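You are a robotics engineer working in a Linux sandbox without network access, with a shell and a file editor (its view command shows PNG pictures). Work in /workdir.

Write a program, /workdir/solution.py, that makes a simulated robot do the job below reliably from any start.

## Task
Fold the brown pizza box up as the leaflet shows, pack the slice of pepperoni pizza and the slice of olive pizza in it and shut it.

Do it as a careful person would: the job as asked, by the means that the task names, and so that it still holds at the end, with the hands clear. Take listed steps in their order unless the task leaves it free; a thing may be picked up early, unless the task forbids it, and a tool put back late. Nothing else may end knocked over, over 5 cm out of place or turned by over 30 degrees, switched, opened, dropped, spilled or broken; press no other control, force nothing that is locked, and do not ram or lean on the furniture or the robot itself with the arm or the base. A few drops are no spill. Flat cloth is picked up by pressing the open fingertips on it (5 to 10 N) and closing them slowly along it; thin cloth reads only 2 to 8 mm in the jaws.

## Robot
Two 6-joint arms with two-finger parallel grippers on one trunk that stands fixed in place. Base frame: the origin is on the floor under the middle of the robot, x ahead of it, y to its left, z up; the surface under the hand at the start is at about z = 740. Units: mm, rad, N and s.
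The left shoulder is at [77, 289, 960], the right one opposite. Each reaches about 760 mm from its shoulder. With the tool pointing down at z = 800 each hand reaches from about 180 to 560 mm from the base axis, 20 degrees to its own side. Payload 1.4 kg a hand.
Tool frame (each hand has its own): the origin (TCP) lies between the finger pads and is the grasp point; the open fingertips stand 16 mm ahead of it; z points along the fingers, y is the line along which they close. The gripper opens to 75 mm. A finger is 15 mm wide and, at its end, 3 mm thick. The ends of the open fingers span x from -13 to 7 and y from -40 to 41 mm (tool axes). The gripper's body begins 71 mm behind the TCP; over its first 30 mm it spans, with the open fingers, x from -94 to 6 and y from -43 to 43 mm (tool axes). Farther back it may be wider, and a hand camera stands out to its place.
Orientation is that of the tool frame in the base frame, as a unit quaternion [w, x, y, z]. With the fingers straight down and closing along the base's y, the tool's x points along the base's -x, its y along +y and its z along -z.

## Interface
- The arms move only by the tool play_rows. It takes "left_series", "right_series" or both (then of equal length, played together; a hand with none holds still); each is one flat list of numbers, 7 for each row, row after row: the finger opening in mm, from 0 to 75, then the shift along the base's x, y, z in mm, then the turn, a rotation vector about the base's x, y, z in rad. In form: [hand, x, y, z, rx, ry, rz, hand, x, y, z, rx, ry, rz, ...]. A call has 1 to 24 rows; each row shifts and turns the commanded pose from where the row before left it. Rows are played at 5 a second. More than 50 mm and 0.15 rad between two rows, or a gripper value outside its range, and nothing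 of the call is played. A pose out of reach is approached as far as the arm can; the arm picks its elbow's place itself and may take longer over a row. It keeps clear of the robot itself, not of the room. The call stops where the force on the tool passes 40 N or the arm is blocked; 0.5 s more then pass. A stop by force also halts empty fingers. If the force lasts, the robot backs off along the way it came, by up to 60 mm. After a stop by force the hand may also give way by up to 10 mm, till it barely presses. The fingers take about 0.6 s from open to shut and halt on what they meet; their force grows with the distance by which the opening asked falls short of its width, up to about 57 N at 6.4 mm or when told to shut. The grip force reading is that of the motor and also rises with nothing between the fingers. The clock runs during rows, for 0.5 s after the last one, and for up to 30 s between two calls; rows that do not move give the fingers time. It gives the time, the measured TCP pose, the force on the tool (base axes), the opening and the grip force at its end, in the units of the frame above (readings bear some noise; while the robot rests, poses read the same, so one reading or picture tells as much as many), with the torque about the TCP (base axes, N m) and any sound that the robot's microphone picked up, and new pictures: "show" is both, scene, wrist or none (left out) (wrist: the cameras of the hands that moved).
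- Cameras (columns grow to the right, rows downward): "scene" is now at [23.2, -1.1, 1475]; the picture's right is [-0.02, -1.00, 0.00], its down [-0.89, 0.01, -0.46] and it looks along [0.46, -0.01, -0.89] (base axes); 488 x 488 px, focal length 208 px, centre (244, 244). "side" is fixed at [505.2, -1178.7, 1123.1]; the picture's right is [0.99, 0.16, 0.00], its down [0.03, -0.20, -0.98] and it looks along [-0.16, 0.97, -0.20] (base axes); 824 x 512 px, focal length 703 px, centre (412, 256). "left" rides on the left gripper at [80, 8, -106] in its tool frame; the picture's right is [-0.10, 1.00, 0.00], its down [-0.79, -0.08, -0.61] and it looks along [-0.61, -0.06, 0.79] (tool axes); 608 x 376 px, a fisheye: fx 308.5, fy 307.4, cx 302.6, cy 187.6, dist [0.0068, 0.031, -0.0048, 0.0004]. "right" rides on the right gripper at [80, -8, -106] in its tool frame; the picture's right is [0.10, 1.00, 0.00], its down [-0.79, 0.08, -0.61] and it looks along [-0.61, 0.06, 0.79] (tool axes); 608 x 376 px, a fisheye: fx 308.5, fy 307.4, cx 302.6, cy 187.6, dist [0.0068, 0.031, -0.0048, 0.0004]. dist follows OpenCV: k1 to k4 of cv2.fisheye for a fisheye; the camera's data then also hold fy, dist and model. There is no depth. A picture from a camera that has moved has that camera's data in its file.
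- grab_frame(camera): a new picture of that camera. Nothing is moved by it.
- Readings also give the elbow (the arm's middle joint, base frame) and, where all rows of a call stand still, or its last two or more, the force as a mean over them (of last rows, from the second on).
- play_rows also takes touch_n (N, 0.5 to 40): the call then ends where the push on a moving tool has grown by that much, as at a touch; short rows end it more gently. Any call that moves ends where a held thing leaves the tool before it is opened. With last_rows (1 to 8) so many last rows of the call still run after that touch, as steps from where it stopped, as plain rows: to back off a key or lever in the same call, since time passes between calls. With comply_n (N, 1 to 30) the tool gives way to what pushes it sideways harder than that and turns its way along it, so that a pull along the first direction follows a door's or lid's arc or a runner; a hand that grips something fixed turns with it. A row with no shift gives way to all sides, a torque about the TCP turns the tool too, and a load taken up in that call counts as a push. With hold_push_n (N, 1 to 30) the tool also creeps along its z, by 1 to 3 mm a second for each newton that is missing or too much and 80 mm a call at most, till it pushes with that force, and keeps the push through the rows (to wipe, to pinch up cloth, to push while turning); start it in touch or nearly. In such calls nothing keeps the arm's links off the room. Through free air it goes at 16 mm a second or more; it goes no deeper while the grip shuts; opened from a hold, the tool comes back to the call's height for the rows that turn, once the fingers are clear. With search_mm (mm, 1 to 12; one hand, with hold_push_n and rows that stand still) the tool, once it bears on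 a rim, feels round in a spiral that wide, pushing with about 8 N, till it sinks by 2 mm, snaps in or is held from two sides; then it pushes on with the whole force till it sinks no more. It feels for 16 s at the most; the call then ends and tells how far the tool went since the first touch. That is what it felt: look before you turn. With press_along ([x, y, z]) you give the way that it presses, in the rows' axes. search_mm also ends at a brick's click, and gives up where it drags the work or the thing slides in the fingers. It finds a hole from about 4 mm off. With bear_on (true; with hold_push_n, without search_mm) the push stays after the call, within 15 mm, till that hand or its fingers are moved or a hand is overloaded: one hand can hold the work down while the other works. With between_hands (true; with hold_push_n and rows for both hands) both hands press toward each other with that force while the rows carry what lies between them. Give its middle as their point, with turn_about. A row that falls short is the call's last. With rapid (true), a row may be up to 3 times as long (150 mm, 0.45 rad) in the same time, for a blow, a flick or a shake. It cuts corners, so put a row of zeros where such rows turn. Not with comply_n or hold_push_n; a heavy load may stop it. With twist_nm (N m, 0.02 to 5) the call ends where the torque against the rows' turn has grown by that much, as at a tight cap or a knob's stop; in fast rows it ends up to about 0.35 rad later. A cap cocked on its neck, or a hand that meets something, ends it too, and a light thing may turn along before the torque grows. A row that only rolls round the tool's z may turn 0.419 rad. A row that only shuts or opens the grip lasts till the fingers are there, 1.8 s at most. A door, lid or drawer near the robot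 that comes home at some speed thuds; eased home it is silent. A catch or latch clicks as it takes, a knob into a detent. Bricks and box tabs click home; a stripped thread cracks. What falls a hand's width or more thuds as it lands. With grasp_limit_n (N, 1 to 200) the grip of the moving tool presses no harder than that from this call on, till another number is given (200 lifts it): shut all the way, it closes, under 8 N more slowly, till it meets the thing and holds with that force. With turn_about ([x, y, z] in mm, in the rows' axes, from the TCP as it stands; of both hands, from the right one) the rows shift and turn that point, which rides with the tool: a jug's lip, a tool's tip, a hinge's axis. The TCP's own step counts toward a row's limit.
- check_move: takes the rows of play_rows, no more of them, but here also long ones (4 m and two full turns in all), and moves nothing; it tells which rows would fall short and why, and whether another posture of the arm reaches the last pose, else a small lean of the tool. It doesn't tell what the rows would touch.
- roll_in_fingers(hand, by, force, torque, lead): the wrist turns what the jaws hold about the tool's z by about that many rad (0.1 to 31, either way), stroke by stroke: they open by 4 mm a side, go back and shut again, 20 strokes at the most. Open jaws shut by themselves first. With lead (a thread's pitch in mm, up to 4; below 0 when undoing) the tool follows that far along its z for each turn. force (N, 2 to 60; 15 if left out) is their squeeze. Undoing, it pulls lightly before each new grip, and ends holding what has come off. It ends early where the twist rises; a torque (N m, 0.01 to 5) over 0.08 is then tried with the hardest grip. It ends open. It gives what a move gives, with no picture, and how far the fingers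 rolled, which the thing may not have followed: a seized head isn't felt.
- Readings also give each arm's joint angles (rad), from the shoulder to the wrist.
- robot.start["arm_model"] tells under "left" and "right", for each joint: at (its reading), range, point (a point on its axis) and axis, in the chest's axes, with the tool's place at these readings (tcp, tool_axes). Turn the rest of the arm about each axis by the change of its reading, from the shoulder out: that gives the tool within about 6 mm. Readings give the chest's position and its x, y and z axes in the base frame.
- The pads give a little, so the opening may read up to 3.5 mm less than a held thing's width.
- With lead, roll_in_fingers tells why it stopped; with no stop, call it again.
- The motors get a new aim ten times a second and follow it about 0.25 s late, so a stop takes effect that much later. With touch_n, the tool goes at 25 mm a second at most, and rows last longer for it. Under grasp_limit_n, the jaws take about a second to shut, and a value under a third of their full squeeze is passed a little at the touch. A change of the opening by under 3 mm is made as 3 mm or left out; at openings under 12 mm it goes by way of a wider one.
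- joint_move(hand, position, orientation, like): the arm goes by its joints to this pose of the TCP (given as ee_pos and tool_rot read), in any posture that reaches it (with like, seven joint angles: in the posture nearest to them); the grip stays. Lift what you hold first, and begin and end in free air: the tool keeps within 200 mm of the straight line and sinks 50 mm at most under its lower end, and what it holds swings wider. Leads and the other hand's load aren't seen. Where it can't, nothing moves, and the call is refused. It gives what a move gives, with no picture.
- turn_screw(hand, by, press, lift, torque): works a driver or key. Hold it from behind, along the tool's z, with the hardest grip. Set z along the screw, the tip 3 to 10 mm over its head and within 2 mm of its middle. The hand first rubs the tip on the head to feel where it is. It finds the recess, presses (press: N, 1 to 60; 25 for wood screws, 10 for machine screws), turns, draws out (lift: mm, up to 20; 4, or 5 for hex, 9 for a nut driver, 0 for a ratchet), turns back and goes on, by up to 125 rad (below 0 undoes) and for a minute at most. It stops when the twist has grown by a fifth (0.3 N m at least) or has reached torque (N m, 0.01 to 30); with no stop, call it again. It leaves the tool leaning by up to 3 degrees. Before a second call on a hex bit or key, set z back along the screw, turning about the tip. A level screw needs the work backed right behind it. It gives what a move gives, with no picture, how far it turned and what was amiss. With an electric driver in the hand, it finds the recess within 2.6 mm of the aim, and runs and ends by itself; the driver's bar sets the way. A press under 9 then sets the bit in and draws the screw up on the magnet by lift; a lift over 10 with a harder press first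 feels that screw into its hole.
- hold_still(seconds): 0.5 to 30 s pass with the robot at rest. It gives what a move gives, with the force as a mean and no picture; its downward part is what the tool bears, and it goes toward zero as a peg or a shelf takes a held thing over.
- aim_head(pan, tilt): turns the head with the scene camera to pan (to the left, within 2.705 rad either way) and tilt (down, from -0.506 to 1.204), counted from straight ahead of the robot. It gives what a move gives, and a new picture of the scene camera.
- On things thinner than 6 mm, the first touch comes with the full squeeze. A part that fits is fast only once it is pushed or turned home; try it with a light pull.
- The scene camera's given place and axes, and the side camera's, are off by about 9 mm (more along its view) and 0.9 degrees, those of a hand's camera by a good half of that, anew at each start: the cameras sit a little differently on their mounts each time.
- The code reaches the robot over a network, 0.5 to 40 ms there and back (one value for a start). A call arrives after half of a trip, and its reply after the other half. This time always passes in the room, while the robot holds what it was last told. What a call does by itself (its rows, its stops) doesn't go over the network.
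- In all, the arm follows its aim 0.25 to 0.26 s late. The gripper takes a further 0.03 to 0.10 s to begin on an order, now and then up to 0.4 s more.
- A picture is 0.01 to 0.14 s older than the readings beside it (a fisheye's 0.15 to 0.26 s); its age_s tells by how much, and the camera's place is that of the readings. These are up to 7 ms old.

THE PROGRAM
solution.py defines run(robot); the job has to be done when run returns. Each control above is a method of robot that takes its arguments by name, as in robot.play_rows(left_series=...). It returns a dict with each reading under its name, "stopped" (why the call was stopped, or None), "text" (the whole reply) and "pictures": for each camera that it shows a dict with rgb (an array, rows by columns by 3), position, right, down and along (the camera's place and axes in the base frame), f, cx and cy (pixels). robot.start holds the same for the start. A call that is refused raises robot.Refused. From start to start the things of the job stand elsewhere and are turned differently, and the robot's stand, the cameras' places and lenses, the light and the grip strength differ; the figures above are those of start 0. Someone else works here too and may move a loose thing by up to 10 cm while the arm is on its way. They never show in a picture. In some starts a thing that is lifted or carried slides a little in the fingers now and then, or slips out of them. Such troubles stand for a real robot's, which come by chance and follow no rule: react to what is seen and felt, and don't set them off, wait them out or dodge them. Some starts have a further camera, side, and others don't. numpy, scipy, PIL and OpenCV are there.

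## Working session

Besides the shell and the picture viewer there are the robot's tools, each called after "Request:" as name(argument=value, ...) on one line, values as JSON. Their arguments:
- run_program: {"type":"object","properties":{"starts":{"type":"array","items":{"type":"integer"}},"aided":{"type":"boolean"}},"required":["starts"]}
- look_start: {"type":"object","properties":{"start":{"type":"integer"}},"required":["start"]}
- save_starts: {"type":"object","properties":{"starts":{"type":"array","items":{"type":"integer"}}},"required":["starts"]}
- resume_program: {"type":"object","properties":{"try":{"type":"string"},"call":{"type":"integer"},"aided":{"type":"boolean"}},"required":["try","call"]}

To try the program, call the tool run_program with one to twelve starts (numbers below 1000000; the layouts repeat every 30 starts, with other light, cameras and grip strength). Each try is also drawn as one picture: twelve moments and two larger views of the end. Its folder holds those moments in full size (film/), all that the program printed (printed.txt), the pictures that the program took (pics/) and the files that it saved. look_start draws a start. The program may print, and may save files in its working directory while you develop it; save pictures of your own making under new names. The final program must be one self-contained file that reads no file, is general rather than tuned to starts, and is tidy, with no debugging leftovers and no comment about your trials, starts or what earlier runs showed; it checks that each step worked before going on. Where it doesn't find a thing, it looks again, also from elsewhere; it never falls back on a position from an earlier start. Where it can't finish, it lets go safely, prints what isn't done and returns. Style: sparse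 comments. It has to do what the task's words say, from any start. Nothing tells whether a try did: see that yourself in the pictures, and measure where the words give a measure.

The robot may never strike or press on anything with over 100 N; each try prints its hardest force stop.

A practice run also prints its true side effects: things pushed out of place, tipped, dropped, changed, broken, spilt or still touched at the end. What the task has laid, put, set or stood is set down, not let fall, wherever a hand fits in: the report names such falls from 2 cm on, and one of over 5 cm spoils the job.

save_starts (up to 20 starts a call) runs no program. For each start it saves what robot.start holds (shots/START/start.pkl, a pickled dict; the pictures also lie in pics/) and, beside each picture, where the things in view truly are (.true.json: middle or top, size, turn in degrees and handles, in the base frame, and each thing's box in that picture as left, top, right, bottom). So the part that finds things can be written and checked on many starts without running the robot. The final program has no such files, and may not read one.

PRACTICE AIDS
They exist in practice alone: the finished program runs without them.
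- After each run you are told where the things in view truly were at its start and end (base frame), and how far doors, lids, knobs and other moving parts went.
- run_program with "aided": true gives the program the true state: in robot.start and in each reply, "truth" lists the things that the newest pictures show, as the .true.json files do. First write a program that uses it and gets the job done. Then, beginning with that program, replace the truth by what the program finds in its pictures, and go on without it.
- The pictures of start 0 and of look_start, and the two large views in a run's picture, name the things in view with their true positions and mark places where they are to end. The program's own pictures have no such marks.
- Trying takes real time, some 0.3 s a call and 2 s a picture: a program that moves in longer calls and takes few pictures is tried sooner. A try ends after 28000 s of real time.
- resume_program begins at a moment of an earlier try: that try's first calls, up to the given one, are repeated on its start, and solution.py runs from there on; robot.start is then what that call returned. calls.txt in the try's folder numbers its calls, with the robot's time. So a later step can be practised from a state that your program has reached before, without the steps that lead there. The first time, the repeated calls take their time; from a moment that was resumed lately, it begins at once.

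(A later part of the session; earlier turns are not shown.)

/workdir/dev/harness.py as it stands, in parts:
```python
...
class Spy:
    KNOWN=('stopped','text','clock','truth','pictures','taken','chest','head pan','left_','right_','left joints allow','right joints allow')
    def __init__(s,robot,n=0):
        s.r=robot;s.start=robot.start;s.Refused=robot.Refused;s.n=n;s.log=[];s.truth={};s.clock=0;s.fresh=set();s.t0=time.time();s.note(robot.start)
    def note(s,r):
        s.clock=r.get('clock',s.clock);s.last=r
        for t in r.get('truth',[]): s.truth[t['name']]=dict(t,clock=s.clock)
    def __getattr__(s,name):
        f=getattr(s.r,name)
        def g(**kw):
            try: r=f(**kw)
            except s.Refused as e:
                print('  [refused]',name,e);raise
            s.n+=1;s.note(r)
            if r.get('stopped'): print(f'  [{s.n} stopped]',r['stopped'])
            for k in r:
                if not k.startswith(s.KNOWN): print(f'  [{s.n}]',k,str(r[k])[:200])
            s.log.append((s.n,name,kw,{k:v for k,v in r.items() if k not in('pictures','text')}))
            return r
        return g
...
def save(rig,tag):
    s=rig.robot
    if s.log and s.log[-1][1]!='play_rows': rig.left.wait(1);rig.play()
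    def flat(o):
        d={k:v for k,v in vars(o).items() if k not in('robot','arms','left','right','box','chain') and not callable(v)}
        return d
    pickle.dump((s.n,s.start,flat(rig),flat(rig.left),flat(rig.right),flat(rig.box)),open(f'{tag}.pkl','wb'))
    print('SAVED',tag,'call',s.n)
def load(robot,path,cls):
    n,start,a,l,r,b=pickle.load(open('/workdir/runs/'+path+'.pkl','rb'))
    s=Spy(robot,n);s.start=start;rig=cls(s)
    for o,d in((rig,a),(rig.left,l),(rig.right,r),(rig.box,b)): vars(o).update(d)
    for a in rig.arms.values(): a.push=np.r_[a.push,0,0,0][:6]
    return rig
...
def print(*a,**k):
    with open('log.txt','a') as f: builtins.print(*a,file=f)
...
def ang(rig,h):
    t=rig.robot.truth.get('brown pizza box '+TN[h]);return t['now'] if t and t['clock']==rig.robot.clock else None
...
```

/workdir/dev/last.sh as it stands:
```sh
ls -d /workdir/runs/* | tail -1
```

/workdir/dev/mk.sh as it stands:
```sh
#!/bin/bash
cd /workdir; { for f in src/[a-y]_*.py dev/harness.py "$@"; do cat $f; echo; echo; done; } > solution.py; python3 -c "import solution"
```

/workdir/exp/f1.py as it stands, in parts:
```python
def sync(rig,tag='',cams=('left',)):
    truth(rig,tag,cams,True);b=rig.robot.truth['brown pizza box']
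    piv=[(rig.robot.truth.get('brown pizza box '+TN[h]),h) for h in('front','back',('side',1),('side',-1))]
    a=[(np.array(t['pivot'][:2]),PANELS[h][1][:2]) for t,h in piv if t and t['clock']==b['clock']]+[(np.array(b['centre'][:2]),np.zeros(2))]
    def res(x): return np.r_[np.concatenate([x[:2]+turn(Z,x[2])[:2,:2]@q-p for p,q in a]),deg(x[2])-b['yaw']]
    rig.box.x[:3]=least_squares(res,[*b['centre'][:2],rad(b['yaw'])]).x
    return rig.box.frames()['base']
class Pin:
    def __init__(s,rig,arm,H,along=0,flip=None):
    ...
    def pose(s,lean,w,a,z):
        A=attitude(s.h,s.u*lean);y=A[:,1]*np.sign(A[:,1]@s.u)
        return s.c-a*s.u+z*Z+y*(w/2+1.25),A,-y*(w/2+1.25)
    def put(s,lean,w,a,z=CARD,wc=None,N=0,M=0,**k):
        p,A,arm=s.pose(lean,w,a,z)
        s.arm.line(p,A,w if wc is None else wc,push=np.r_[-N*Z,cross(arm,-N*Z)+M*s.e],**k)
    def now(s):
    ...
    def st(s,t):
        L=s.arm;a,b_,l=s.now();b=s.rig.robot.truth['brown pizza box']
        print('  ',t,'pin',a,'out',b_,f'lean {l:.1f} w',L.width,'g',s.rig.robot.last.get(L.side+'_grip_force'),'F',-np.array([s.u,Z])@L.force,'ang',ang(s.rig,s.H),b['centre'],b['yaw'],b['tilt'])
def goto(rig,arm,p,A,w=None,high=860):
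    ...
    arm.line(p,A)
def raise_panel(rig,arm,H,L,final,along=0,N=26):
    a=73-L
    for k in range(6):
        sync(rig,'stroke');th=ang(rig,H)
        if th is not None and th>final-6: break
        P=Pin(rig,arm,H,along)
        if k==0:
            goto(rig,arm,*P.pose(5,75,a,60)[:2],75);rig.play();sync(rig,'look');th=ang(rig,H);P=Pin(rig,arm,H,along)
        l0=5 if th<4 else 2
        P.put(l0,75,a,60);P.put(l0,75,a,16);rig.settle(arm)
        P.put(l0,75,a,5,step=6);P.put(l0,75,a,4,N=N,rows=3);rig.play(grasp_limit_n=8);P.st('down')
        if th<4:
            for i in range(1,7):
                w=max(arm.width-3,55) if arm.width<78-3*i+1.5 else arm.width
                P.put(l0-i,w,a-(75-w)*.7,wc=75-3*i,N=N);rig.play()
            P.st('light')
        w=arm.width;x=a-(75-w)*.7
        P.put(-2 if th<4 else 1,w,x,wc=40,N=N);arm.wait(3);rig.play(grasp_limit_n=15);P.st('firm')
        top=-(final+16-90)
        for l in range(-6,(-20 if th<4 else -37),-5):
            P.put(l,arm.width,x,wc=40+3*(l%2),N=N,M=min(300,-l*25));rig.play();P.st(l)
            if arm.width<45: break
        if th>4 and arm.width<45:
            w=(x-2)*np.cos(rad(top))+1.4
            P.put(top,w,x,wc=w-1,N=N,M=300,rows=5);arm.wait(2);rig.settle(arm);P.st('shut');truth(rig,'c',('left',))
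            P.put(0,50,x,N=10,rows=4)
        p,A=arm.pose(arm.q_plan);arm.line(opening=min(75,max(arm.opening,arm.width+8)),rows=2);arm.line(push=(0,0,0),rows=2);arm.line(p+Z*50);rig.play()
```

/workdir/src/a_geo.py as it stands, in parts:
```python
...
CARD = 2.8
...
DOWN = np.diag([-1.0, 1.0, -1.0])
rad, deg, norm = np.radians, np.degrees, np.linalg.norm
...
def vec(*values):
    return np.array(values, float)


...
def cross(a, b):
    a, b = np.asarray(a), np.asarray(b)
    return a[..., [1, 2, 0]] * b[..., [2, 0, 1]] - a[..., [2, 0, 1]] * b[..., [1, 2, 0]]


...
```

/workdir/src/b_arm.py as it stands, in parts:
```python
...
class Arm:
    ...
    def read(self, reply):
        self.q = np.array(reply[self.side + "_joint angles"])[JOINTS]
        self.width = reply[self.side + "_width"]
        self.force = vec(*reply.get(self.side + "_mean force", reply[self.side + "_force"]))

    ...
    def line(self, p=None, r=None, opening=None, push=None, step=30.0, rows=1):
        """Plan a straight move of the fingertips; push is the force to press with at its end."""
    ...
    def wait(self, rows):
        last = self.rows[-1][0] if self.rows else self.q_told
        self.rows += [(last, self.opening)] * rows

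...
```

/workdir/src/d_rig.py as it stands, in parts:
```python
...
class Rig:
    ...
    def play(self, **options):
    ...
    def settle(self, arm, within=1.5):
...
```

```bash
cd /workdir && cat $(dev/last.sh)/log.txt
```

```text
before [  7.4  -5.4 -19.9  23.9  12.3  27.6]
clock: 43.2
left_ee_pos: [296.9, 413.9, 994.3]
left_tool_rot: [-0.027, -0.012, 0.999, -0.015]
left_force: [-1.6, -1.0, -1.0]
left_wrist_torque: [-0.02, -0.02, 0.01]
left_width: 74.9
left_grip_force: 0.0
left_joint angles: [-0.393, 0.176, 0.0, 1.588, 1.438, 1.564, -0.368]
left_elbow: [121.0, 325.0, 1220.2]
right_ee_pos: [303.8, -302.5, 939.5]
right_tool_rot: [-0.005, 0.023, 1.0, 0.008]
right_force: [0.3, 0.0, 0.0]
right_wrist_torque: [-0.03, 0.02, -0.02]
right_width: 74.9
right_grip_force: 0.2
right_joint angles: [-0.024, 0.084, 0.0, 1.902, 1.168, 1.555, 0.023]
right_elbow: [102.0, -300.9, 1223.0]
chest position: [-0.1, 0.0, 960.1]
chest axes: [[1.0, 0.0, 0.0], [0.0, 1.0, 0.0], [0.0, 0.0, 1.0]]
[ 301.4 -300.2  947.2]
after [  6.4 -16.9 -13.2  25.5  -0.7   5.6]
track [-1.7  0.6  0.1] [  0.8  24.2 -22.4  14.3   5.5   7.5]
track [-1.8  1.4  0.1] [-13.  -13.8  13.  -17.9   5.  -18.4]
T 26 46s stroke: box [331.0, 124.0, 741.0] 3.0 t0 s+? fe+? s-?
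T 28 51s look: box [331.0, 124.0, 741.0] 3.0 t0 flap? w-?
   down pin [-29.9   5.8] out [46.2 -1.3] lean 5.3 w 73.9 g 0.1 F [  8.8 -32.5] ang -0.1 [331.0, 124.0, 742.0] 3.0 0
   light pin [-19.    3.9] out [39.1  4. ] lean -0.1 w 55.7 g 0.5 F [  0.5 -25.4] ang 0.0 [331.0, 123.0, 741.0] 3.0 0
   firm pin [-17.5   4.1] out [26.5  3.9] lean 0.3 w 41.5 g 0.7 F [  1.2 -24.9] ang 0.0 [332.0, 123.0, 741.0] 3.0 0
   -6 pin [-19.3   4.5] out [24.3  7.9] lean -4.4 w 41.3 g 0.1 F [  1.8 -24.6] ang 0.0 [332.0, 123.0, 741.0] 3.0 0
T 43 66s stroke: box [332.0, 123.0, 741.0] 3.0 t0 flap? w-?
   down pin [-23.7   4.2] out [52.6 -0.3] lean 3.4 w 73.9 g 0.0 F [  8.5 -31. ] ang 0.0 [332.0, 123.0, 741.0] 3.0 0
   light pin [-24.8   4.1] out [47.5  4.2] lean -0.1 w 69.8 g 8.9 F [ -0.4 -24.7] ang 4.2 [333.0, 123.0, 741.0] 3.0 0
   firm pin [-24.4   3.9] out [47.7  5.4] lean -1.1 w 69.6 g 13.9 F [ -0.3 -25.1] ang 5.7 [333.0, 123.0, 741.0] 3.0 0
   -6 pin [-25.2   4.2] out [46.4 10.4] lean -5.0 w 69.4 g 11.9 F [ -0.7 -25. ] ang 11.6 [333.0, 123.0, 741.0] 3.0 0
   -11 pin [-26.2   4.6] out [44.  17.1] lean -10.1 w 68.9 g 10.4 F [  1.  -25.4] ang 17.8 [333.0, 123.0, 741.0] 3.0 0
   -16 pin [-23.    4.3] out [18.4 14.4] lean -13.7 w 40.1 g 0.0 F [  3.8 -23.9] ang 2.3 [335.0, 123.0, 741.0] 3.0 0
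T 59 83s stroke: box [335.0, 123.0, 741.0] 3.0 t0 flap? s+=2 w-?
   down pin [-25.9   4.3] out [50.3 -1.2] lean 4.2 w 73.9 g 0.1 F [  7.8 -31.3] ang 2.2 [336.0, 122.0, 742.0] 3.0 0
   light pin [-23.6   3.7] out [48.7  4.5] lean -0.6 w 69.8 g 8.6 F [ -0.7 -26.1] ang 6.7 [336.0, 122.0, 741.0] 3.0 0
   firm pin [-24.2   4.4] out [47.9  6.5] lean -1.6 w 69.6 g 14.5 F [ -0.5 -25. ] ang 8.1 [336.0, 122.0, 741.0] 3.0 0
   -6 pin [-24.6   4.4] out [47.  10.8] lean -5.1 w 69.4 g 12.8 F [ -0.2 -24.4] ang 13.4 [336.0, 122.0, 741.0] 3.0 0
   -11 pin [-25.1   4.6] out [44.8 17.3] lean -10.3 w 68.6 g 9.4 F [  0.4 -24.8] ang 21.4 [336.0, 122.0, 741.0] 3.0 0
   -16 pin [-25.7   4.3] out [41.9 23. ] lean -15.5 w 67.7 g 10.5 F [  0.9 -23.9] ang 29.2 [336.0, 122.0, 741.0] 3.0 0
T 76 104s stroke: box [336.0, 122.0, 742.0] 3.0 t0 flap? s+=12 w-?
   down pin [-27.7   2.6] out [49.3 -0.8] lean 2.5 w 74.6 g 0.6 F [  0.3 -31.3] ang 10.1 [339.0, 120.0, 741.0] 3.0 0
   firm pin [-25.9   4. ] out [49.3  2. ] lean 1.5 w 72.7 g 14.4 F [  0.2 -24.8] ang 11.6 [339.0, 120.0, 741.0] 3.0 0
   -6 pin [-27.2   4.5] out [46.8 10.7] lean -4.8 w 71.8 g 9.3 F [  0.2 -24.4] ang 22.1 [339.0, 120.0, 741.0] 3.0 0
   -11 pin [-28.1   4.2] out [43.5 17.3] lean -10.3 w 70.3 g 11.9 F [  0.4 -24.8] ang 31.0 [339.0, 120.0, 741.0] 3.0 0
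   -16 pin [-28.    4.4] out [40.5 23.6] lean -15.6 w 68.6 g 11.0 F [  1.4 -24.8] ang 39.5 [339.0, 120.0, 741.0] 3.0 0
   -21 pin [-21.1   4.1] out [35.5 26.2] lean -21.3 w 58.3 g 5.8 F [  0.2 -20.1] ang 41.6 [335.0, 120.0, 741.0] 3.0 0
   -26 pin [-18.6   3.1] out [28.8 27. ] lean -26.7 w 50.6 g 5.1 F [ -2.2 -19.9] ang 43.6 [333.0, 120.0, 741.0] 3.0 0
   -31 pin [-15.8   3.1] out [23.4 27.5] lean -31.9 w 43.7 g 4.4 F [ -4.4 -18.2] ang 43.9 [328.0, 119.0, 741.0] 2.0 0
   shut pin [-24.8   1.1] out [17.8 14.7] lean -17.7 w 42.2 g 15.0 F [ -5.6 -24.7] ang 29.8 [318.0, 117.0, 741.0] 2.0 0
T 93 124s c: box [318.0, 117.0, 741.0] 2.0 t0 flap? s+=30 w-?
T 95 127s stroke: box [317.0, 117.0, 742.0] 2.0 t0 flap? s+=16 w-?
   down pin [-26.7   3.4] out [50.7 -0.1] lean 2.6 w 74.9 g 0.1 F [ -0.8 -29.8] ang 16.4 [317.0, 117.0, 741.0] 2.0 0
   firm pin [-24.5   4.2] out [45.9  2.2] lean 1.6 w 67.9 g 9.6 F [  0.8 -24.9] ang 16.7 [317.0, 117.0, 741.0] 2.0 0
   -6 pin [-25.7   4.8] out [42.6 12.3] lean -6.3 w 66.2 g 14.7 F [  1.5 -24.6] ang 29.1 [317.0, 117.0, 741.0] 2.0 0
   -11 pin [-26.4   4.5] out [40.2 17.1] lean -10.7 w 65.3 g 8.7 F [  1.3 -24.5] ang 36.1 [317.0, 117.0, 741.0] 2.0 0
   -16 pin [-25.1   4.4] out [36.4 21.7] lean -15.7 w 61.4 g 10.8 F [  1.  -24.4] ang 43.0 [317.0, 117.0, 741.0] 2.0 0
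   -21 pin [-13.2   4.5] out [30.8 22.7] lean -22.5 w 45.1 g 4.2 F [ -1.1 -19.2] ang 40.8 [309.0, 117.0, 741.0] 1.0 0
   -26 pin [-15.4   3.4] out [25.7 24.5] lean -27.1 w 43.7 g 15.1 F [ -2.4 -21.7] ang 45.4 [309.0, 117.0, 741.0] 1.0 0
   shut pin [-24.9   2.5] out [17.2 16.3] lean -18.2 w 41.8 g 13.3 F [ -5.8 -23.1] ang 37.1 [299.0, 114.0, 741.0] 1.0 0
T 111 144s c: box [299.0, 114.0, 741.0] 1.0 t0 flap? s+=37 w-?
T 113 147s stroke: box [297.0, 115.0, 742.0] 1.0 t0 flap? s+=18 w-?
   down pin [-27.9   4.1] out [49.5  1.2] lean 2.2 w 74.9 g 0.6 F [  1.8 -31.6] ang 17.6 [297.0, 115.0, 741.0] 1.0 0
   firm pin [-27.2   4.6] out [44.9  2.2] lean 1.9 w 69.6 g 14.0 F [  0.6 -25.1] ang 18.8 [297.0, 115.0, 741.0] 1.0 0
   -6 pin [-27.8   5.1] out [42.3 11.7] lean -5.4 w 67.9 g 13.2 F [  1.3 -24.2] ang 30.7 [297.0, 115.0, 741.0] 1.0 0
   -11 pin [-24.7   5.2] out [39.  17.7] lean -11.1 w 62.4 g 7.4 F [  2.7 -22.8] ang 38.6 [297.0, 115.0, 741.0] 1.0 0
   -16 pin [-21.    5.1] out [35.3 21.8] lean -16.6 w 56.2 g 7.6 F [  0.5 -22.7] ang 44.3 [296.0, 115.0, 741.0] 1.0 0
  [123 stopped] stopped in row 1 (left hand): the force on the tool passed its limit at 40 N (the readings are from after the stop); the commanded pose is now the measured one
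  [123] stops so far 1, the hardest at 40 N
   -21 pin [-13.2   7.2] out [33.9 27.8] lean -23.6 w 49.0 g 2.3 F [-0.5 -2.3] ang 46.7 [292.0, 114.0, 741.0] 0.0 0
  [124] stops so far 1, the hardest at 40 N
   -26 pin [-17.8   3.5] out [21.8 23.3] lean -26.6 w 41.8 g 0.1 F [ -1.8 -21.2] ang 23.0 [289.0, 115.0, 741.0] 0.0 0
  [125] stops so far 1, the hardest at 40 N
  [126] stops so far 1, the hardest at 40 N
  [127] stops so far 1, the hardest at 40 N
  [128] stops so far 1, the hardest at 40 N
   shut pin [-17.    3.8] out [ 6.  10.9] lean -17.1 w 21.6 g 0.0 F [ -5.5 -22.4] ang 20.6 [290.0, 114.0, 741.0] 0.0 0
T 129 165s c: box [290.0, 114.0, 741.0] 0.0 t0 flap? s+=21 w-?
  [130] stops so far 1, the hardest at 40 N
T 131 168s stroke: box [277.0, 117.0, 742.0] 0.0 t0 flap? s+=19 w-?
  [132 stopped] stopped in row 11 (left hand): the arm was blocked (arm near the robot's body); the commanded pose is now the measured one
  [132] left hand out of reach, approached as far as the arm can row 10 (row 10: the arm would meet the robot's body; short by 18.0 mm and 0.017 rad)
  [132] stops so far 2, the hardest at 40 N
T 133 170s look: box [277.0, 117.0, 742.0] 0.0 t0 flap? s+=19 w+?
  [134] left hand out of reach, approached as far as the arm can row 1 (row 1: the arm would meet the robot's body; short by 21.0 mm and 0.017 rad)
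  [134] stops so far 2, the hardest at 40 N
  [135] left hand out of reach, approached as far as the arm can row 1 (row 1: the arm would meet the robot's body; short by 45.0 mm and 0.035 rad)
  [135] stops so far 2, the hardest at 40 N
  [136] left hand out of reach, approached as far as the arm can row 1 (row 1: the arm would meet the robot's body; short by 7.0 mm and 0.035 rad)
  [136] stops so far 2, the hardest at 40 N
  [137] left hand out of reach, approached as far as the arm can row 1 (row 1: the arm would meet the robot's body; short by 27.0 mm and 0.14 rad)
  [137] stops so far 2, the hardest at 40 N
  [138] left hand out of reach, approached as far as the arm can row 5 (row 5: joint 4 at its end (1 is at the shoulder); short by 18.0 mm and 0.052 rad)
  [138] stops so far 2, the hardest at 40 N
   down pin [-93.7 181.8] out [-16.9 188.7] lean -2.4 w 74.9 g 0.0 F [-1.2 -0.4] ang 0.0 [277.0, 117.0, 742.0] 0.0 0
  [139] left hand out of reach, approached as far as the arm can row 1 (row 1: joint 4 at its end (1 is at the shoulder); short by 8.0 mm and 0.017 rad)
  [139] stops so far 2, the hardest at 40 N
  [140] stops so far 2, the hardest at 40 N
  [141] left hand out of reach, approached as far as the arm can row 1 (row 1: joint 4 at its end (1 is at the shoulder); short by 4.0 mm and 0.0 rad)
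  [141] stops so far 2, the hardest at 40 N
  [142] stops so far 2, the hardest at 40 N
  [143] stops so far 2, the hardest at 40 N
  [144] stops so far 2, the hardest at 40 N
   light pin [-93.2 181.1] out [-35.5 187.8] lean -3.0 w 55.9 g 0.0 F [-1.5  0.3] ang 0.0 [277.0, 117.0, 742.0] 0.0 0
  [145] left hand out of reach, approached as far as the arm can row 1 (row 1: joint 4 at its end (1 is at the shoulder); short by 3.0 mm and 0.017 rad)
  [145] stops so far 2, the hardest at 40 N
   firm pin [-86.3 182. ] out [-43.  186.9] lean -3.0 w 41.3 g 0.0 F [-1.2  1. ] ang 0.0 [277.0, 117.0, 742.0] 0.0 0
  [146] left hand out of reach, approached as far as the arm can row 1 (row 1: joint 4 at its end (1 is at the shoulder); short by 9.0 mm and 0.017 rad)
  [146] stops so far 2, the hardest at 40 N
   -6 pin [-93.2 180.5] out [-50.  185.9] lean -3.5 w 41.3 g 0.1 F [-1.1 -0.7] ang 0.0 [277.0, 117.0, 742.0] 0.0 0
  [147] left hand out of reach, approached as far as the arm can row 3 (row 3: joint 4 at its end (1 is at the shoulder); short by 12.0 mm and 0.035 rad)
  [147] stops so far 2, the hardest at 40 N
T 148 184s stroke: box [277.0, 117.0, 742.0] 0.0 t0 flap? s+=19 w+? w-?
  [149] stops so far 2, the hardest at 40 N
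  [150] stops so far 2, the hardest at 40 N
  [151] stops so far 2, the hardest at 40 N
  [152] stops so far 2, the hardest at 40 N
  [153] stops so far 2, the hardest at 40 N
   down pin [-71.8 100.3] out [  5. 107.] lean -1.8 w 74.9 g 0.1 F [ 0.9 -0.4] ang 0.0 [277.0, 117.0, 742.0] 0.0 0
  [154] stops so far 2, the hardest at 40 N
  [155] stops so far 2, the hardest at 40 N
  [156] stops so far 2, the hardest at 40 N
  [157] stops so far 2, the hardest at 40 N
  [158] stops so far 2, the hardest at 40 N
  [159] stops so far 2, the hardest at 40 N
   light pin [-70.7  99.9] out [-13.3 107.5] lean -3.6 w 55.9 g 0.0 F [-1.4 -0.6] ang 0.0 [277.0, 117.0, 742.0] 0.0 0
  [160] stops so far 2, the hardest at 40 N
   firm pin [-65.3 100.5] out [-22.6 106.6] lean -4.1 w 41.0 g 0.1 F [-1.   0.1] ang 0.0 [277.0, 117.0, 742.0] 0.0 0
  [161] stops so far 2, the hardest at 40 N
   -6 pin [-80.6  99. ] out [-38.1 105.9] lean -5.3 w 41.0 g 0.0 F [-1.3 -0.5] ang 0.0 [277.0, 117.0, 742.0] 0.0 0
  [162] stops so far 2, the hardest at 40 N
T 163 202s stroke: box [277.0, 117.0, 742.0] 0.0 t0 flap? s+=19 w+? w-?
  [164] stops so far 2, the hardest at 40 N
  [165] stops so far 2, the hardest at 40 N
  [166] stops so far 2, the hardest at 40 N
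  [167] stops so far 2, the hardest at 40 N
  [168] stops so far 2, the hardest at 40 N
   down pin [-74.5 101.5] out [  2.4 107.9] lean -2.0 w 74.9 g 0.0 F [ 0.1 -1.1] ang 0.0 [277.0, 117.0, 742.0] 0.0 0
  [169] stops so far 2, the hardest at 40 N
  [170] stops so far 2, the hardest at 40 N
  [171] stops so far 2, the hardest at 40 N
  [172] stops so far 2, the hardest at 40 N
  [173] stops so far 2, the hardest at 40 N
  [174] stops so far 2, the hardest at 40 N
   light pin [-71.6 100.5] out [-14.2 108.2] lean -3.6 w 55.9 g 0.0 F [-0.7 -0.3] ang 0.0 [277.0, 117.0, 742.0] 0.0 0
  [175] stops so far 2, the hardest at 40 N
   firm pin [-65.6 101. ] out [-23.  107.2] lean -4.1 w 41.0 g 0.1 F [-1.1 -0.3] ang 0.0 [277.0, 117.0, 742.0] 0.0 0
  [176] stops so far 2, the hardest at 40 N
   -6 pin [-82.9 100.7] out [-40.3 107.4] lean -5.1 w 41.0 g 0.1 F [-0.4 -0.2] ang 0.0 [277.0, 117.0, 742.0] 0.0 0
  [177] stops so far 2, the hardest at 40 N
T 178 220s stroke: box [277.0, 117.0, 742.0] 0.0 t0 flap? s+=19 w+? w-?
  [179] stops so far 2, the hardest at 40 N
  [180] stops so far 2, the hardest at 40 N
  [181] stops so far 2, the hardest at 40 N
  [182] stops so far 2, the hardest at 40 N
  [183] stops so far 2, the hardest at 40 N
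   down pin [-72. 100.] out [  4.7 106.7] lean -1.8 w 74.9 g 0.0 F [ 0.5 -0.7] ang 0.0 [277.0, 117.0, 742.0] 0.0 0
  [184] stops so far 2, the hardest at 40 N
  [185] stops so far 2, the hardest at 40 N
  [186] stops so far 2, the hardest at 40 N
  [187] stops so far 2, the hardest at 40 N
  [188] stops so far 2, the hardest at 40 N
  [189] stops so far 2, the hardest at 40 N
   light pin [-72.3  98.8] out [-14.9 106.4] lean -3.6 w 55.9 g 0.1 F [-0.7 -0.1] ang 0.0 [277.0, 117.0, 742.0] 0.0 0
  [190] stops so far 2, the hardest at 40 N
   firm pin [-67.6  99.9] out [-24.6 106.1] lean -4.1 w 41.3 g 0.1 F [-0.8 -0.3] ang 0.0 [277.0, 117.0, 742.0] 0.0 0
  [191] stops so far 2, the hardest at 40 N
   -6 pin [-83.9  99.3] out [-41.  106.2] lean -5.2 w 41.3 g 0.0 F [-1.1 -1. ] ang 0.0 [277.0, 117.0, 742.0] 0.0 0
  [192] stops so far 2, the hardest at 40 N
T 193 238s stroke: box [277.0, 117.0, 742.0] 0.0 t0 flap? s+=19 w+? w-?
  [194] stops so far 2, the hardest at 40 N
  [195] stops so far 2, the hardest at 40 N
  [196] stops so far 2, the hardest at 40 N
  [197] stops so far 2, the hardest at 40 N
  [198] stops so far 2, the hardest at 40 N
   down pin [-71.9 100.1] out [  4.6 106.4] lean -1.7 w 74.6 g 0.1 F [-0.1 -0.7] ang 0.0 [277.0, 117.0, 742.0] 0.0 0
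  [199] stops so far 2, the hardest at 40 N
  [200] stops so far 2, the hardest at 40 N
  [201] stops so far 2, the hardest at 40 N
  [202] stops so far 2, the hardest at 40 N
  [203] stops so far 2, the hardest at 40 N
  [204] stops so far 2, the hardest at 40 N
   light pin [-74.2 100.1] out [-14.  108.1] lean -3.7 w 58.8 g 0.1 F [-2.1 -0.7] ang 0.0 [277.0, 117.0, 742.0] 0.0 0
  [205] stops so far 2, the hardest at 40 N
   firm pin [-66.9 100.4] out [-24.5 106.7] lean -4.4 w 40.8 g 0.0 F [-1.1 -0.1] ang 0.0 [277.0, 117.0, 742.0] 0.0 0
  [206] stops so far 2, the hardest at 40 N
   -6 pin [-84.1  99.8] out [-41.8 106.8] lean -5.2 w 40.8 g 0.0 F [-1.1 -0.6] ang 0.0 [277.0, 117.0, 742.0] 0.0 0
  [207] stops so far 2, the hardest at 40 N
T 208 255s stroke: box [277.0, 117.0, 742.0] 0.0 t0 flap? s+=19 w+? w-?
  [209] stops so far 2, the hardest at 40 N
  [210] stops so far 2, the hardest at 40 N
  [211] stops so far 2, the hardest at 40 N
  [212] stops so far 2, the hardest at 40 N
  [213] stops so far 2, the hardest at 40 N
   down pin [-72.5 100.4] out [  4.3 106.8] lean -1.5 w 74.9 g 0.1 F [0.3 0.4] ang 0.0 [277.0, 117.0, 742.0] 0.0 0
  [214] stops so far 2, the hardest at 40 N
  [215] stops so far 2, the hardest at 40 N
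  [216] stops so far 2, the hardest at 40 N
  [217] stops so far 2, the hardest at 40 N
  [218] stops so far 2, the hardest at 40 N
  [219] stops so far 2, the hardest at 40 N
   light pin [-71.4 100.2] out [-14. 108.] lean -3.9 w 55.9 g 0.1 F [-1.1  0.2] ang 0.0 [277.0, 117.0, 742.0] 0.0 0
  [220] stops so far 2, the hardest at 40 N
   firm pin [-66.6 101.2] out [-23.7 107.4] lean -4.1 w 41.3 g 0.1 F [-0.8 -0.1] ang 0.0 [277.0, 117.0, 742.0] 0.0 0
  [221] stops so far 2, the hardest at 40 N
   -6 pin [-83.6  99.1] out [-40.7 106. ] lean -5.1 w 41.3 g 0.1 F [-0.1  0.5] ang 0.0 [277.0, 117.0, 742.0] 0.0 0
  [222] stops so far 2, the hardest at 40 N
T 224 274s end: box [277.0, 117.0, 742.0] 0.0 t0 flap? s+=19 w+? w-?
  [225] stops so far 2, the hardest at 40 N
SAVED sides call 225
```

```bash
cd /workdir
python3 - <<'EOF'
s=open('dev/harness.py').read()
s=s.replace("'right joints allow')","'right joints allow','stops so far')\n    strict=True")
s=s.replace("""            return r
        return g""","""            if s.strict and (r.get('stopped') or any('out of reach' in k for k in r)): raise RuntimeError('abort')
            return r
        return g""")
open('dev/harness.py','w').write(s)
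s=open('exp/f1.py').read()
s=s[:s.index('def raise_panel')]
s=s.replace("def put(s,lean,w,a,z=CARD,wc=None,N=0,M=0,**k):","def put(s,lean,w,a,z=CARD,wc=None,N=0,M=0,share=1,inw=0,**k):").replace("np.r_[-N*Z,cross(arm,-N*Z)+M*s.e]","np.r_[-N*Z-inw*s.u,cross(arm*share,-N*Z)+M*s.e]")
s+='''
def raise_panel(rig,arm,H,L,final,along=0,N=24,flip=None):
    P=Pin(rig,arm,H,along,flip)
    goto(rig,arm,*P.pose(5,75,20,70)[:2],75);rig.play();spring=16
    for k in range(8):
        sync(rig,'stroke',(arm.side,));th=ang(rig,H)
        if th>final-5: break
        P=Pin(rig,arm,H,along,flip)
        if th<3:
            a=70-L
            P.put(5,75,a,60);P.put(5,75,a,16);rig.settle(arm)
            P.put(5,75,a,6,step=6);P.put(5,75,a,5,N=N*.7,share=0,rows=3)
            for i in range(1,7): P.put(5-i,max(75-3*i,68),a-1,wc=75-3*i,N=N,share=min(1,i/3),rows=2 if i<5 else 1)
            rig.play(grasp_limit_n=8);P.st('light')
            if arm.width>L+12:
                w=arm.width
                P.put(-2,w,a-1,wc=L,N=N,inw=3);arm.wait(2)
                for l in range(-4,-19,-2): P.put(l,w,a-1,wc=L,N=N,M=min(300,-l*25),inw=3)
                rig.play(grasp_limit_n=17);P.st('rolled')
        elif th<45:
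            a=min(70-L*np.cos(rad(th)),32);w=a+L*np.cos(rad(th))-1.5
            P.put(1,75,a,60);P.put(1,75,a,14);rig.settle(arm)
            P.put(1,75,a,3,step=6);P.put(1,75,a,N=N,rows=3);P.put(1,w,a,wc=w-6,N=N,rows=2);arm.wait(2)
            for l in range(-2,-36,-3):
                w=max(w-(.3 if l>-15 else .6),45)
                P.put(l,w,a,wc=.82*a+.5*L,N=N,M=min(300,-l*25),inw=3)
            rig.play(grasp_limit_n=10);P.st('rolled2')
        else:
            w=min(75,L*max(0,np.cos(rad(th)))+26);top=-(final+spring-90)
            P.put(0,w,12,60);P.put(0,w,12,12);rig.settle(arm)
            P.put(0,w,12,3,step=6);P.put(0,w,12,N=8,rows=2);P.put(0,3,4,wc=0,N=8,M=200,rows=8);arm.wait(2);rig.play(grasp_limit_n=30);P.st('pinch')
            P.put(top,3,4,wc=0,N=10,M=300,rows=4);arm.wait(2);rig.play();P.st(('over',top))
            P.put(0,3,4,wc=0,N=8,rows=3)
        p,A=arm.pose(arm.q_plan);arm.line(opening=min(75,max(arm.width+10,25)),rows=1);arm.wait(2);arm.line(push=(0,0,0),rows=2);arm.line(p-A[:,2]*15+Z*10);P.put(0,arm.opening,20,75);rig.play()
'''
open('exp/f1.py','w').write(s)
EOF
cat > exp/e11.py <<'EOF'
def run(robot):
    rig=load(robot,'008_start22/cal',Rig)
    L,R=rig.left,rig.right
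    R.line(vec(300,-300,900),DOWN);rig.play()
    raise_panel(rig,L,('side',1),48.2,90);save(rig,'side1')
    raise_panel(rig,L,('side',-1),48.2,90)
    sync(rig,'end',('side','left'));save(rig,'sides')
EOF
dev/mk.sh exp/f1.py exp/e11.py
cat > dev/log.sh <<'EOF'
#!/bin/bash
cd /workdir; head -${1:-70} $(dev/last.sh)/log.txt | cut -c1-220
EOF
chmod +x dev/log.sh
```

```text
(no output)
```

Request:
resume_program(try="008_start22", call=21, aided=true)

```text
start 22: the program crashed; ended at 145 s after 59 calls; force stops 0; side effects: none; picture: runs/018_start22/film.png
truly, at the start (base frame, mm): brown pizza box middle [331.0, 124.0, 741.0], turned 3.0 degrees; slice of pepperoni pizza middle [505.0, -343.0, 761.0], turned -105.0 degrees; brown pizza box inside top [330.0, 125.0, 743.0], turned 3.0 degrees; slice of olive pizza middle [513.0, -236.0, 761.0], turned 77.0 degrees; brown pizza box front wall middle [336.0, 8.0, 741.0], turned to -0.0 degrees (shut 90.0, open 0.0); brown pizza box left side middle [220.0, 119.0, 741.0], turned to 0.0 degrees (shut 90.0, open 0.0); brown pizza box wall top middle [337.0, -19.0, 741.0], turned to -0.0 degrees (shut 90.0, open 0.0); brown pizza box left front ear middle [225.0, 1.0, 741.0], turned to -0.0 degrees (shut 90.0, open 0.0); brown pizza box right side middle [441.0, 129.0, 741.0], turned to 0.0 degrees (shut 90.0, open 0.0); wooden serving board middle [509.0, -290.0, 746.0], turned -5.0 degrees; brown pizza box inner wall middle [338.0, -46.0, 741.0], turned to 0.0 degrees (shut 90.0, open 0.0); brown pizza box back wall middle [325.0, 239.0, 741.0], turned to -0.0 degrees (shut 90.0, open 0.0); brown pizza box right front ear middle [446.0, 11.0, 741.0], turned to -0.0 degrees (shut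 90.0, open 0.0); brown pizza box left back ear middle [215.0, 234.0, 741.0], turned to 0.0 degrees (shut 90.0, open 0.0); brown pizza box right back ear middle [436.0, 244.0, 741.0], turned to 0.0 degrees (shut 90.0, open 0.0); brown pizza box lid middle [320.0, 350.0, 741.0], turned to 0.0 degrees (shut 90.0, open 0.0)
truly, at the end (base frame, mm): brown pizza box middle [296.0, 124.0, 742.0], turned -1.0 degrees; slice of pepperoni pizza middle [505.0, -343.0, 761.0], turned -105.0 degrees; brown pizza box inside top [296.0, 126.0, 743.0], turned -1.0 degrees; slice of olive pizza middle [513.0, -236.0, 761.0], turned 77.0 degrees; brown pizza box left side middle [186.0, 126.0, 742.0], turned to 0.0 degrees (shut 90.0, open 0.0); brown pizza box left front ear middle [184.0, 9.0, 742.0], turned to 0.1 degrees (shut 90.0, open 0.0); brown pizza box front wall middle [294.0, 8.0, 742.0], turned to 0.2 degrees (shut 90.0, open 0.0); brown pizza box left back ear middle [188.0, 241.0, 742.0], turned to 0.0 degrees (shut 90.0, open 0.0); brown pizza box back wall middle [298.0, 240.0, 742.0], turned to -0.0 degrees (shut 90.0, open 0.0); brown pizza box wall top middle [294.0, -19.0, 742.0], turned to -0.0 degrees (shut 90.0, open 0.0); brown pizza box right side middle [399.0, 122.0, 759.0], turned to 47.7 degrees (shut 90.0, open 0.0); brown pizza box inner wall middle [293.0, -46.0, 742.0], turned to -0.0 degrees (shut 90.0, open 0.0); brown pizza box right front ear middle [397.0, 5.0, 759.0], turned to 0.0 degrees (shut 90.0, open 0.0); brown pizza box right back ear middle [401.0, 237.0, 759.0], turned to 0.1 degrees (shut 90.0, open 0.0); wooden serving board middle [509.0, -290.0, 746.0], turned -5.0 degrees; brown pizza box left lid wing middle [200.0, 355.0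, 742.0], turned to 0.0 degrees (shut 90.0, open 0.0)
truly, parts that move: brown pizza box front wall turns from 90 (shut) to 0 (open) degrees: -0 at the start, -0 to 0.4 on the way, 0.2 at the end; brown pizza box left side turns from 90 (shut) to 0 (open) degrees: 0 at the start, 0 to 0 on the way, 0 at the end; brown pizza box wall top turns from 90 (shut) to 0 (open) degrees: -0 at the start, -0 to -0 on the way, -0 at the end; brown pizza box left front ear turns from 90 (shut) to 0 (open) degrees: -0 at the start, -0 to 0.1 on the way, 0.1 at the end; brown pizza box right side turns from 90 (shut) to 0 (open) degrees: 0 at the start, 0 to 96.2 on the way, 47.7 at the end; brown pizza box inner wall turns from 90 (shut) to 0 (open) degrees: 0 at the start, 0 to 0 on the way, -0 at the end; brown pizza box back wall turns from 90 (shut) to 0 (open) degrees: -0 at the start, -0 to 0.1 on the way, -0 at the end; brown pizza box right front ear turns from 90 (shut) to 0 (open) degrees: -0 at the start, -0 to -0 on the way, 0 at the end
Traceback (most recent call last):
  File "solution.py", line 749, in run
    raise_panel(rig,L,('side',-1),48.2,90)
    ~~~~~~~~~~~^^^^^^^^^^^^^^^^^^^^^^^^^^^
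  File "solution.py", line 711, in raise_panel
    goto(rig,arm,*P.pose(5,75,20,70)[:2],75);rig.play();spring=16
                                             ~~~~~~~~^^
  File "solution.py", line 570, in play
    reply = self.robot.play_rows(**series, **options)
  File "solution.py", line 613, in g
    if s.strict and (r.get('stopped') or any('out of reach' in k for k in r)): raise RuntimeError('abort')
                                                                               ^^^^^^^^^^^^^^^^^^^^^^^^^^^
RuntimeError: abort
```

```bash
cd /workdir && dev/log.sh
```

```text
T 24 47s stroke: box [331.0, 124.0, 741.0] 3.0 t0 flap? w-?
   light pin [-19.6   4.5] out [47.2  5.4] lean -0.8 w 64.3 g 10.8 F [ -0.1 -22.8] ang 3.8 [331.0, 124.0, 741.0] 3.0 0
   rolled pin [-23.5   3.3] out [25.6 17.9] lean -16.6 w 48.7 g 0.1 F [ -1.  -22.5] ang 0.0 [331.0, 123.0, 741.0] 3.0 0
T 31 60s stroke: box [331.0, 123.0, 742.0] 3.0 t0 flap? w-?
   light pin [-16.1   4.3] out [44.7  5.4] lean -1.0 w 58.3 g 0.5 F [  0.  -23.2] ang 0.0 [331.0, 123.0, 741.0] 3.0 0
T 38 70s stroke: box [331.0, 123.0, 741.0] 3.0 t0 lid? flap? w-?
   light pin [-15.3   4.1] out [45.8  5.2] lean -1.1 w 58.6 g 0.4 F [  0.2 -21.4] ang 0.0 [332.0, 123.0, 741.0] 3.0 0
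T 45 79s stroke: box [332.0, 123.0, 742.0] 3.0 t0 flap? w-?
   light pin [-19.5   4.4] out [47.7  5.8] lean -1.1 w 64.8 g 10.5 F [ -0.2 -22.4] ang 5.0 [332.0, 123.0, 741.0] 3.0 0
   rolled pin [-24.4   3.6] out [37.8 23. ] lean -17.3 w 62.6 g 12.5 F [ -1.8 -22.3] ang 28.4 [332.0, 123.0, 741.0] 3.0 0
T 53 93s stroke: box [332.0, 123.0, 742.0] 3.0 t0 flap? s+=8 w-?
   rolled2 pin [-19.3   2.9] out [20.4 30. ] lean -34.3 w 45.6 g 2.8 F [ -4.1 -17.2] ang 42.6 [322.0, 123.0, 741.0] 2.0 0
T 60 106s stroke: box [321.0, 123.0, 742.0] 2.0 t0 flap? s+=23 w-?
   rolled2 pin [-28.7   3.2] out [16.2 33. ] lean -33.5 w 51.4 g 4.7 F [ -6.4 -14.6] ang 74.2 [320.0, 123.0, 742.0] 1.0 0
T 67 118s stroke: box [318.0, 122.0, 741.0] 2.0 t0 flap? s+=34 w-?
   rolled2 pin [-38.2   3. ] out [ 5.1 30.1] lean -32.1 w 48.5 g 0.0 F [  0.2 -24.6] ang 93.5 [318.0, 122.0, 741.0] 2.0 0
T 74 130s stroke: box [308.0, 123.0, 742.0] 0.0 t0 flap? s+=44 w-?
   rolled2 pin [-40.2   3.4] out [ 3.3 30.5] lean -32.0 w 48.7 g 0.0 F [ -0.1 -24.4] ang 96.2 [308.0, 123.0, 741.0] 0.0 0
SAVED side1 call 79
  [80 stopped] stopped in row 11 (left hand): the arm was blocked (arm near the robot's body); the commanded pose is now the measured one
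  [80] left hand out of reach, approached as far as the arm can row 11 (row 11: the arm would meet the robot's body; short by 13.0 mm and 0.017 rad)
```

```bash
cd /workdir && cat > exp/e12.py <<'EOF'
def run(robot):
    rig=load(robot,'018_start22/side1',Rig)
    arm=rig.left;H=('side',1);sync(rig)
    P=Pin(rig,arm,H,0);w=60
    P.put(0,w,12,60);P.put(0,w,12,12);rig.settle(arm)
    P.put(0,w,12,3,step=6);P.put(0,w,12,N=10,rows=2);P.put(0,3,4,wc=0,N=10,M=200,rows=8);arm.wait(2);rig.play(grasp_limit_n=30);P.st('pinch')
    P.put(0,3,-50,8,wc=0,N=0,rows=4);rig.play();P.st('moved');sync(rig,'m',('left','side'));P=Pin(rig,arm,H,0)
    for top,t in((0,0),(0,20),(-20,0),(-20,20),(-20,0),(-40,0),(-55,0),(-55,20)):
        P.put(0,3,4,wc=0,N=12,M=200,rows=8);P.put(top,3,4,wc=0,N=12,M=400,rows=4);arm.wait(2);rig.play()
        if t: rig.robot.hold_still(seconds=t)
        P.st(('over',top,t))
        P.put(0,3,4,wc=0,N=12,rows=4);P.put(0,60,4,N=12,rows=8);arm.wait(2);rig.play();P.st('open')
    P.put(0,60,10,N=0,rows=2);P.put(0,60,10,70);rig.play();sync(rig,'e',('left','side'));save(rig,'s')
EOF
dev/mk.sh exp/f1.py exp/e12.py
```

```text
(no output)
```

Request:
resume_program(try="018_start22", call=79, aided=true)

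```text
start 22: the program crashed; ended at 217 s after 19 calls; force stops 1, the hardest at 40 N; side effects: pizza box is still touched; pizza box right side is still touched; picture: runs/019_start22/film.png
truly, at the start (base frame, mm): brown pizza box middle [331.0, 124.0, 741.0], turned 3.0 degrees; slice of pepperoni pizza middle [505.0, -343.0, 761.0], turned -105.0 degrees; brown pizza box inside top [330.0, 125.0, 743.0], turned 3.0 degrees; slice of olive pizza middle [513.0, -236.0, 761.0], turned 77.0 degrees; brown pizza box front wall middle [336.0, 8.0, 741.0], turned to -0.0 degrees (shut 90.0, open 0.0); brown pizza box left side middle [220.0, 119.0, 741.0], turned to 0.0 degrees (shut 90.0, open 0.0); brown pizza box wall top middle [337.0, -19.0, 741.0], turned to -0.0 degrees (shut 90.0, open 0.0); brown pizza box left front ear middle [225.0, 1.0, 741.0], turned to -0.0 degrees (shut 90.0, open 0.0); brown pizza box right side middle [441.0, 129.0, 741.0], turned to 0.0 degrees (shut 90.0, open 0.0); wooden serving board middle [509.0, -290.0, 746.0], turned -5.0 degrees; brown pizza box inner wall middle [338.0, -46.0, 741.0], turned to 0.0 degrees (shut 90.0, open 0.0); brown pizza box back wall middle [325.0, 239.0, 741.0], turned to -0.0 degrees (shut 90.0, open 0.0); brown pizza box right front ear middle [446.0, 11.0, 741.0], turned to -0.0 degrees (shut 90.0, open 0.0); brown pizza box left back ear middle [215.0, 234.0, 741.0], turned to 0.0 degrees (shut 90.0, open 0.0); brown pizza box right back ear middle [436.0, 244.0, 741.0], turned to 0.0 degrees (shut 90.0, open 0.0); brown pizza box lid middle [320.0, 350.0, 741.0], turned to 0.0 degrees (shut 90.0, open 0.0)
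truly, at the end (base frame, mm): brown pizza box middle [337.0, 124.0, 741.0], turned 0.0 degrees; slice of pepperoni pizza middle [505.0, -343.0, 761.0], turned -105.0 degrees; brown pizza box inside top [337.0, 125.0, 743.0], turned 0.0 degrees; slice of olive pizza middle [513.0, -236.0, 761.0], turned 77.0 degrees; brown pizza box right side middle [429.0, 123.0, 765.0], turned to 77.5 degrees (shut 90.0, open 0.0); brown pizza box right front ear middle [428.0, 6.0, 765.0], turned to 0.0 degrees (shut 90.0, open 0.0); brown pizza box right back ear middle [430.0, 238.0, 765.0], turned to 0.1 degrees (shut 90.0, open 0.0); brown pizza box front wall middle [337.0, 8.0, 742.0], turned to 0.0 degrees (shut 90.0, open 0.0); brown pizza box back wall middle [338.0, 239.0, 742.0], turned to 0.0 degrees (shut 90.0, open 0.0); brown pizza box wall top middle [337.0, -19.0, 742.0], turned to -0.0 degrees (shut 90.0, open 0.0); brown pizza box inner wall middle [336.0, -46.0, 742.0], turned to -0.0 degrees (shut 90.0, open 0.0); brown pizza box left side middle [227.0, 124.0, 742.0], turned to 0.1 degrees (shut 90.0, open 0.0); brown pizza box left front ear middle [226.0, 7.0, 742.0], turned to 0.1 degrees (shut 90.0, open 0.0); brown pizza box right lid wing middle [439.0, 353.0, 742.0], turned to 0.0 degrees (shut 90.0, open 0.0); brown pizza box left back ear middle [227.0, 240.0, 742.0], turned to 0.1 degrees (shut 90.0, open 0.0); brown pizza box lid middle [339.0, 350.0, 742.0], turned to -0.0 degrees (shut 90.0, open 0.0)
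truly, parts that move: brown pizza box front wall turns from 90 (shut) to 0 (open) degrees: -0 at the start, -0 to 0.4 on the way, 0 at the end; brown pizza box left side turns from 90 (shut) to 0 (open) degrees: 0 at the start, 0 to 0.1 on the way, 0.1 at the end; brown pizza box wall top turns from 90 (shut) to 0 (open) degrees: -0 at the start, -0 to -0 on the way, -0 at the end; brown pizza box left front ear turns from 90 (shut) to 0 (open) degrees: -0 at the start, -0 to 0.1 on the way, 0.1 at the end; brown pizza box right side turns from 90 (shut) to 0 (open) degrees: 0 at the start, 0 to 109.8 on the way, 77.5 at the end; brown pizza box inner wall turns from 90 (shut) to 0 (open) degrees: 0 at the start, 0 to 0 on the way, -0 at the end; brown pizza box back wall turns from 90 (shut) to 0 (open) degrees: -0 at the start, -0 to 0.1 on the way, 0 at the end; brown pizza box right front ear turns from 90 (shut) to 0 (open) degrees: -0 at the start, -0 to -0 on the way, 0 at the end
Traceback (most recent call last):
  File "solution.py", line 755, in run
    P.put(0,3,4,wc=0,N=12,rows=4);P.put(0,60,4,N=12,rows=8);arm.wait(2);rig.play();P.st('open')
                                                                        ~~~~~~~~^^
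  File "solution.py", line 570, in play
    reply = self.robot.play_rows(**series, **options)
  File "solution.py", line 613, in g
    if s.strict and (r.get('stopped') or any('out of reach' in k for k in r)): raise RuntimeError('abort')
                                                                               ^^^^^^^^^^^^^^^^^^^^^^^^^^^
RuntimeError: abort
```

```bash
cd /workdir && dev/log.sh
```

```text
T 80 142s : box [296.0, 124.0, 742.0] -1.0 t0 flap? s+=48 w-?
   pinch pin [-2.2  5.4] out [2.7 5.5] lean -0.6 w 2.4 g 50.9 F [ -0.9 -10.8] ang 90.4 [298.0, 123.0, 741.0] -1.0 0
   moved pin [37.2  4.6] out [42.1  4.3] lean 2.7 w 2.4 g 31.4 F [ 2.6 -1.5] ang 86.6 [336.0, 124.0, 741.0] 0.0 0
T 88 150s m: box [336.0, 124.0, 742.0] 0.0 t0 flap? s+=87 w-?
   ('over', 0, 0) pin [-3.7  5. ] out [1.2 5. ] lean -0.0 w 2.4 g 31.0 F [  0.5 -12.3] ang 89.8 [336.0, 124.0, 741.0] 0.0 0
   open pin [-5.9  3.2] out [56.4  2.4] lean 0.8 w 59.8 g 0.7 F [  2.2 -14.2] ang 49.1 [333.0, 124.0, 741.0] 0.0 0
   ('over', 0, 20) pin [-1.3  5.1] out [3.6 5.1] lean -0.3 w 2.4 g 31.5 F [ -0.3 -11. ] ang 90.1 [338.0, 123.0, 741.0] 0.0 0
   open pin [-4.3  3.9] out [58.   3.5] lean 0.4 w 59.8 g 0.4 F [  2.  -13.6] ang 49.9 [335.0, 123.0, 741.0] 0.0 0
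   ('over', -20, 0) pin [-4.4  4.5] out [0.7 6.4] lean -19.9 w 2.9 g 33.8 F [ -3.8 -11.2] ang 107.5 [338.0, 124.0, 741.0] 0.0 0
   open pin [-4.2  3.7] out [58.8  3.9] lean -0.2 w 60.5 g 0.2 F [  1.9 -14.2] ang 56.0 [335.0, 124.0, 741.0] -1.0 0
   ('over', -20, 20) pin [-3.8  5.4] out [1.3 7.3] lean -19.7 w 2.9 g 31.1 F [ -3.6 -11.2] ang 109.8 [337.0, 124.0, 741.0] 0.0 0
  [98 stopped] stopped in row 6 (left hand): the force on the tool passed its limit at 40 N (the readings are from after the stop); the commanded pose is now the measured one
```

```bash
cd /workdir
cat > exp/e12.py <<'EOF'
def run(robot):
    rig=load(robot,'018_start22/side1',Rig);rig.robot.strict=False
    arm=rig.left;H=('side',1);sync(rig)
    P=Pin(rig,arm,H,0);w=60
    P.put(0,w,12,60);P.put(0,w,12,12);rig.settle(arm)
    P.put(0,w,12,3,step=6);P.put(0,w,12,N=10,rows=2);P.put(0,3,4,wc=0,N=10,M=200,rows=8);arm.wait(2);rig.play(grasp_limit_n=30);P.st('pinch')
    P.put(0,3,-60,8,wc=0,N=0,rows=4);rig.play();P.st('moved');sync(rig,'m',('left','side'));P=Pin(rig,arm,H,0)
    for top,t in((-30,0),(-45,0),(-55,0)):
        P.put(-8,3,4,wc=0,N=8,M=200,rows=8);P.put(top,3,4,wc=0,N=8,M=400,rows=4);arm.wait(2);rig.play()
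        P.st(('over',top,t));print(rig.robot.last['left_wrist_torque'],(arm.q_told-arm.q)*1000)
        P.put(-8,3,4,wc=0,N=8,rows=4);P.put(-8,60,4,N=8,rows=8);arm.wait(2);rig.play();P.st('open')
    P.put(0,60,10,N=0,rows=2);P.put(0,60,10,70);rig.play();sync(rig,'e',('left','side'));save(rig,'s')
EOF
dev/mk.sh exp/f1.py exp/e12.py
```

```text
(no output)
```

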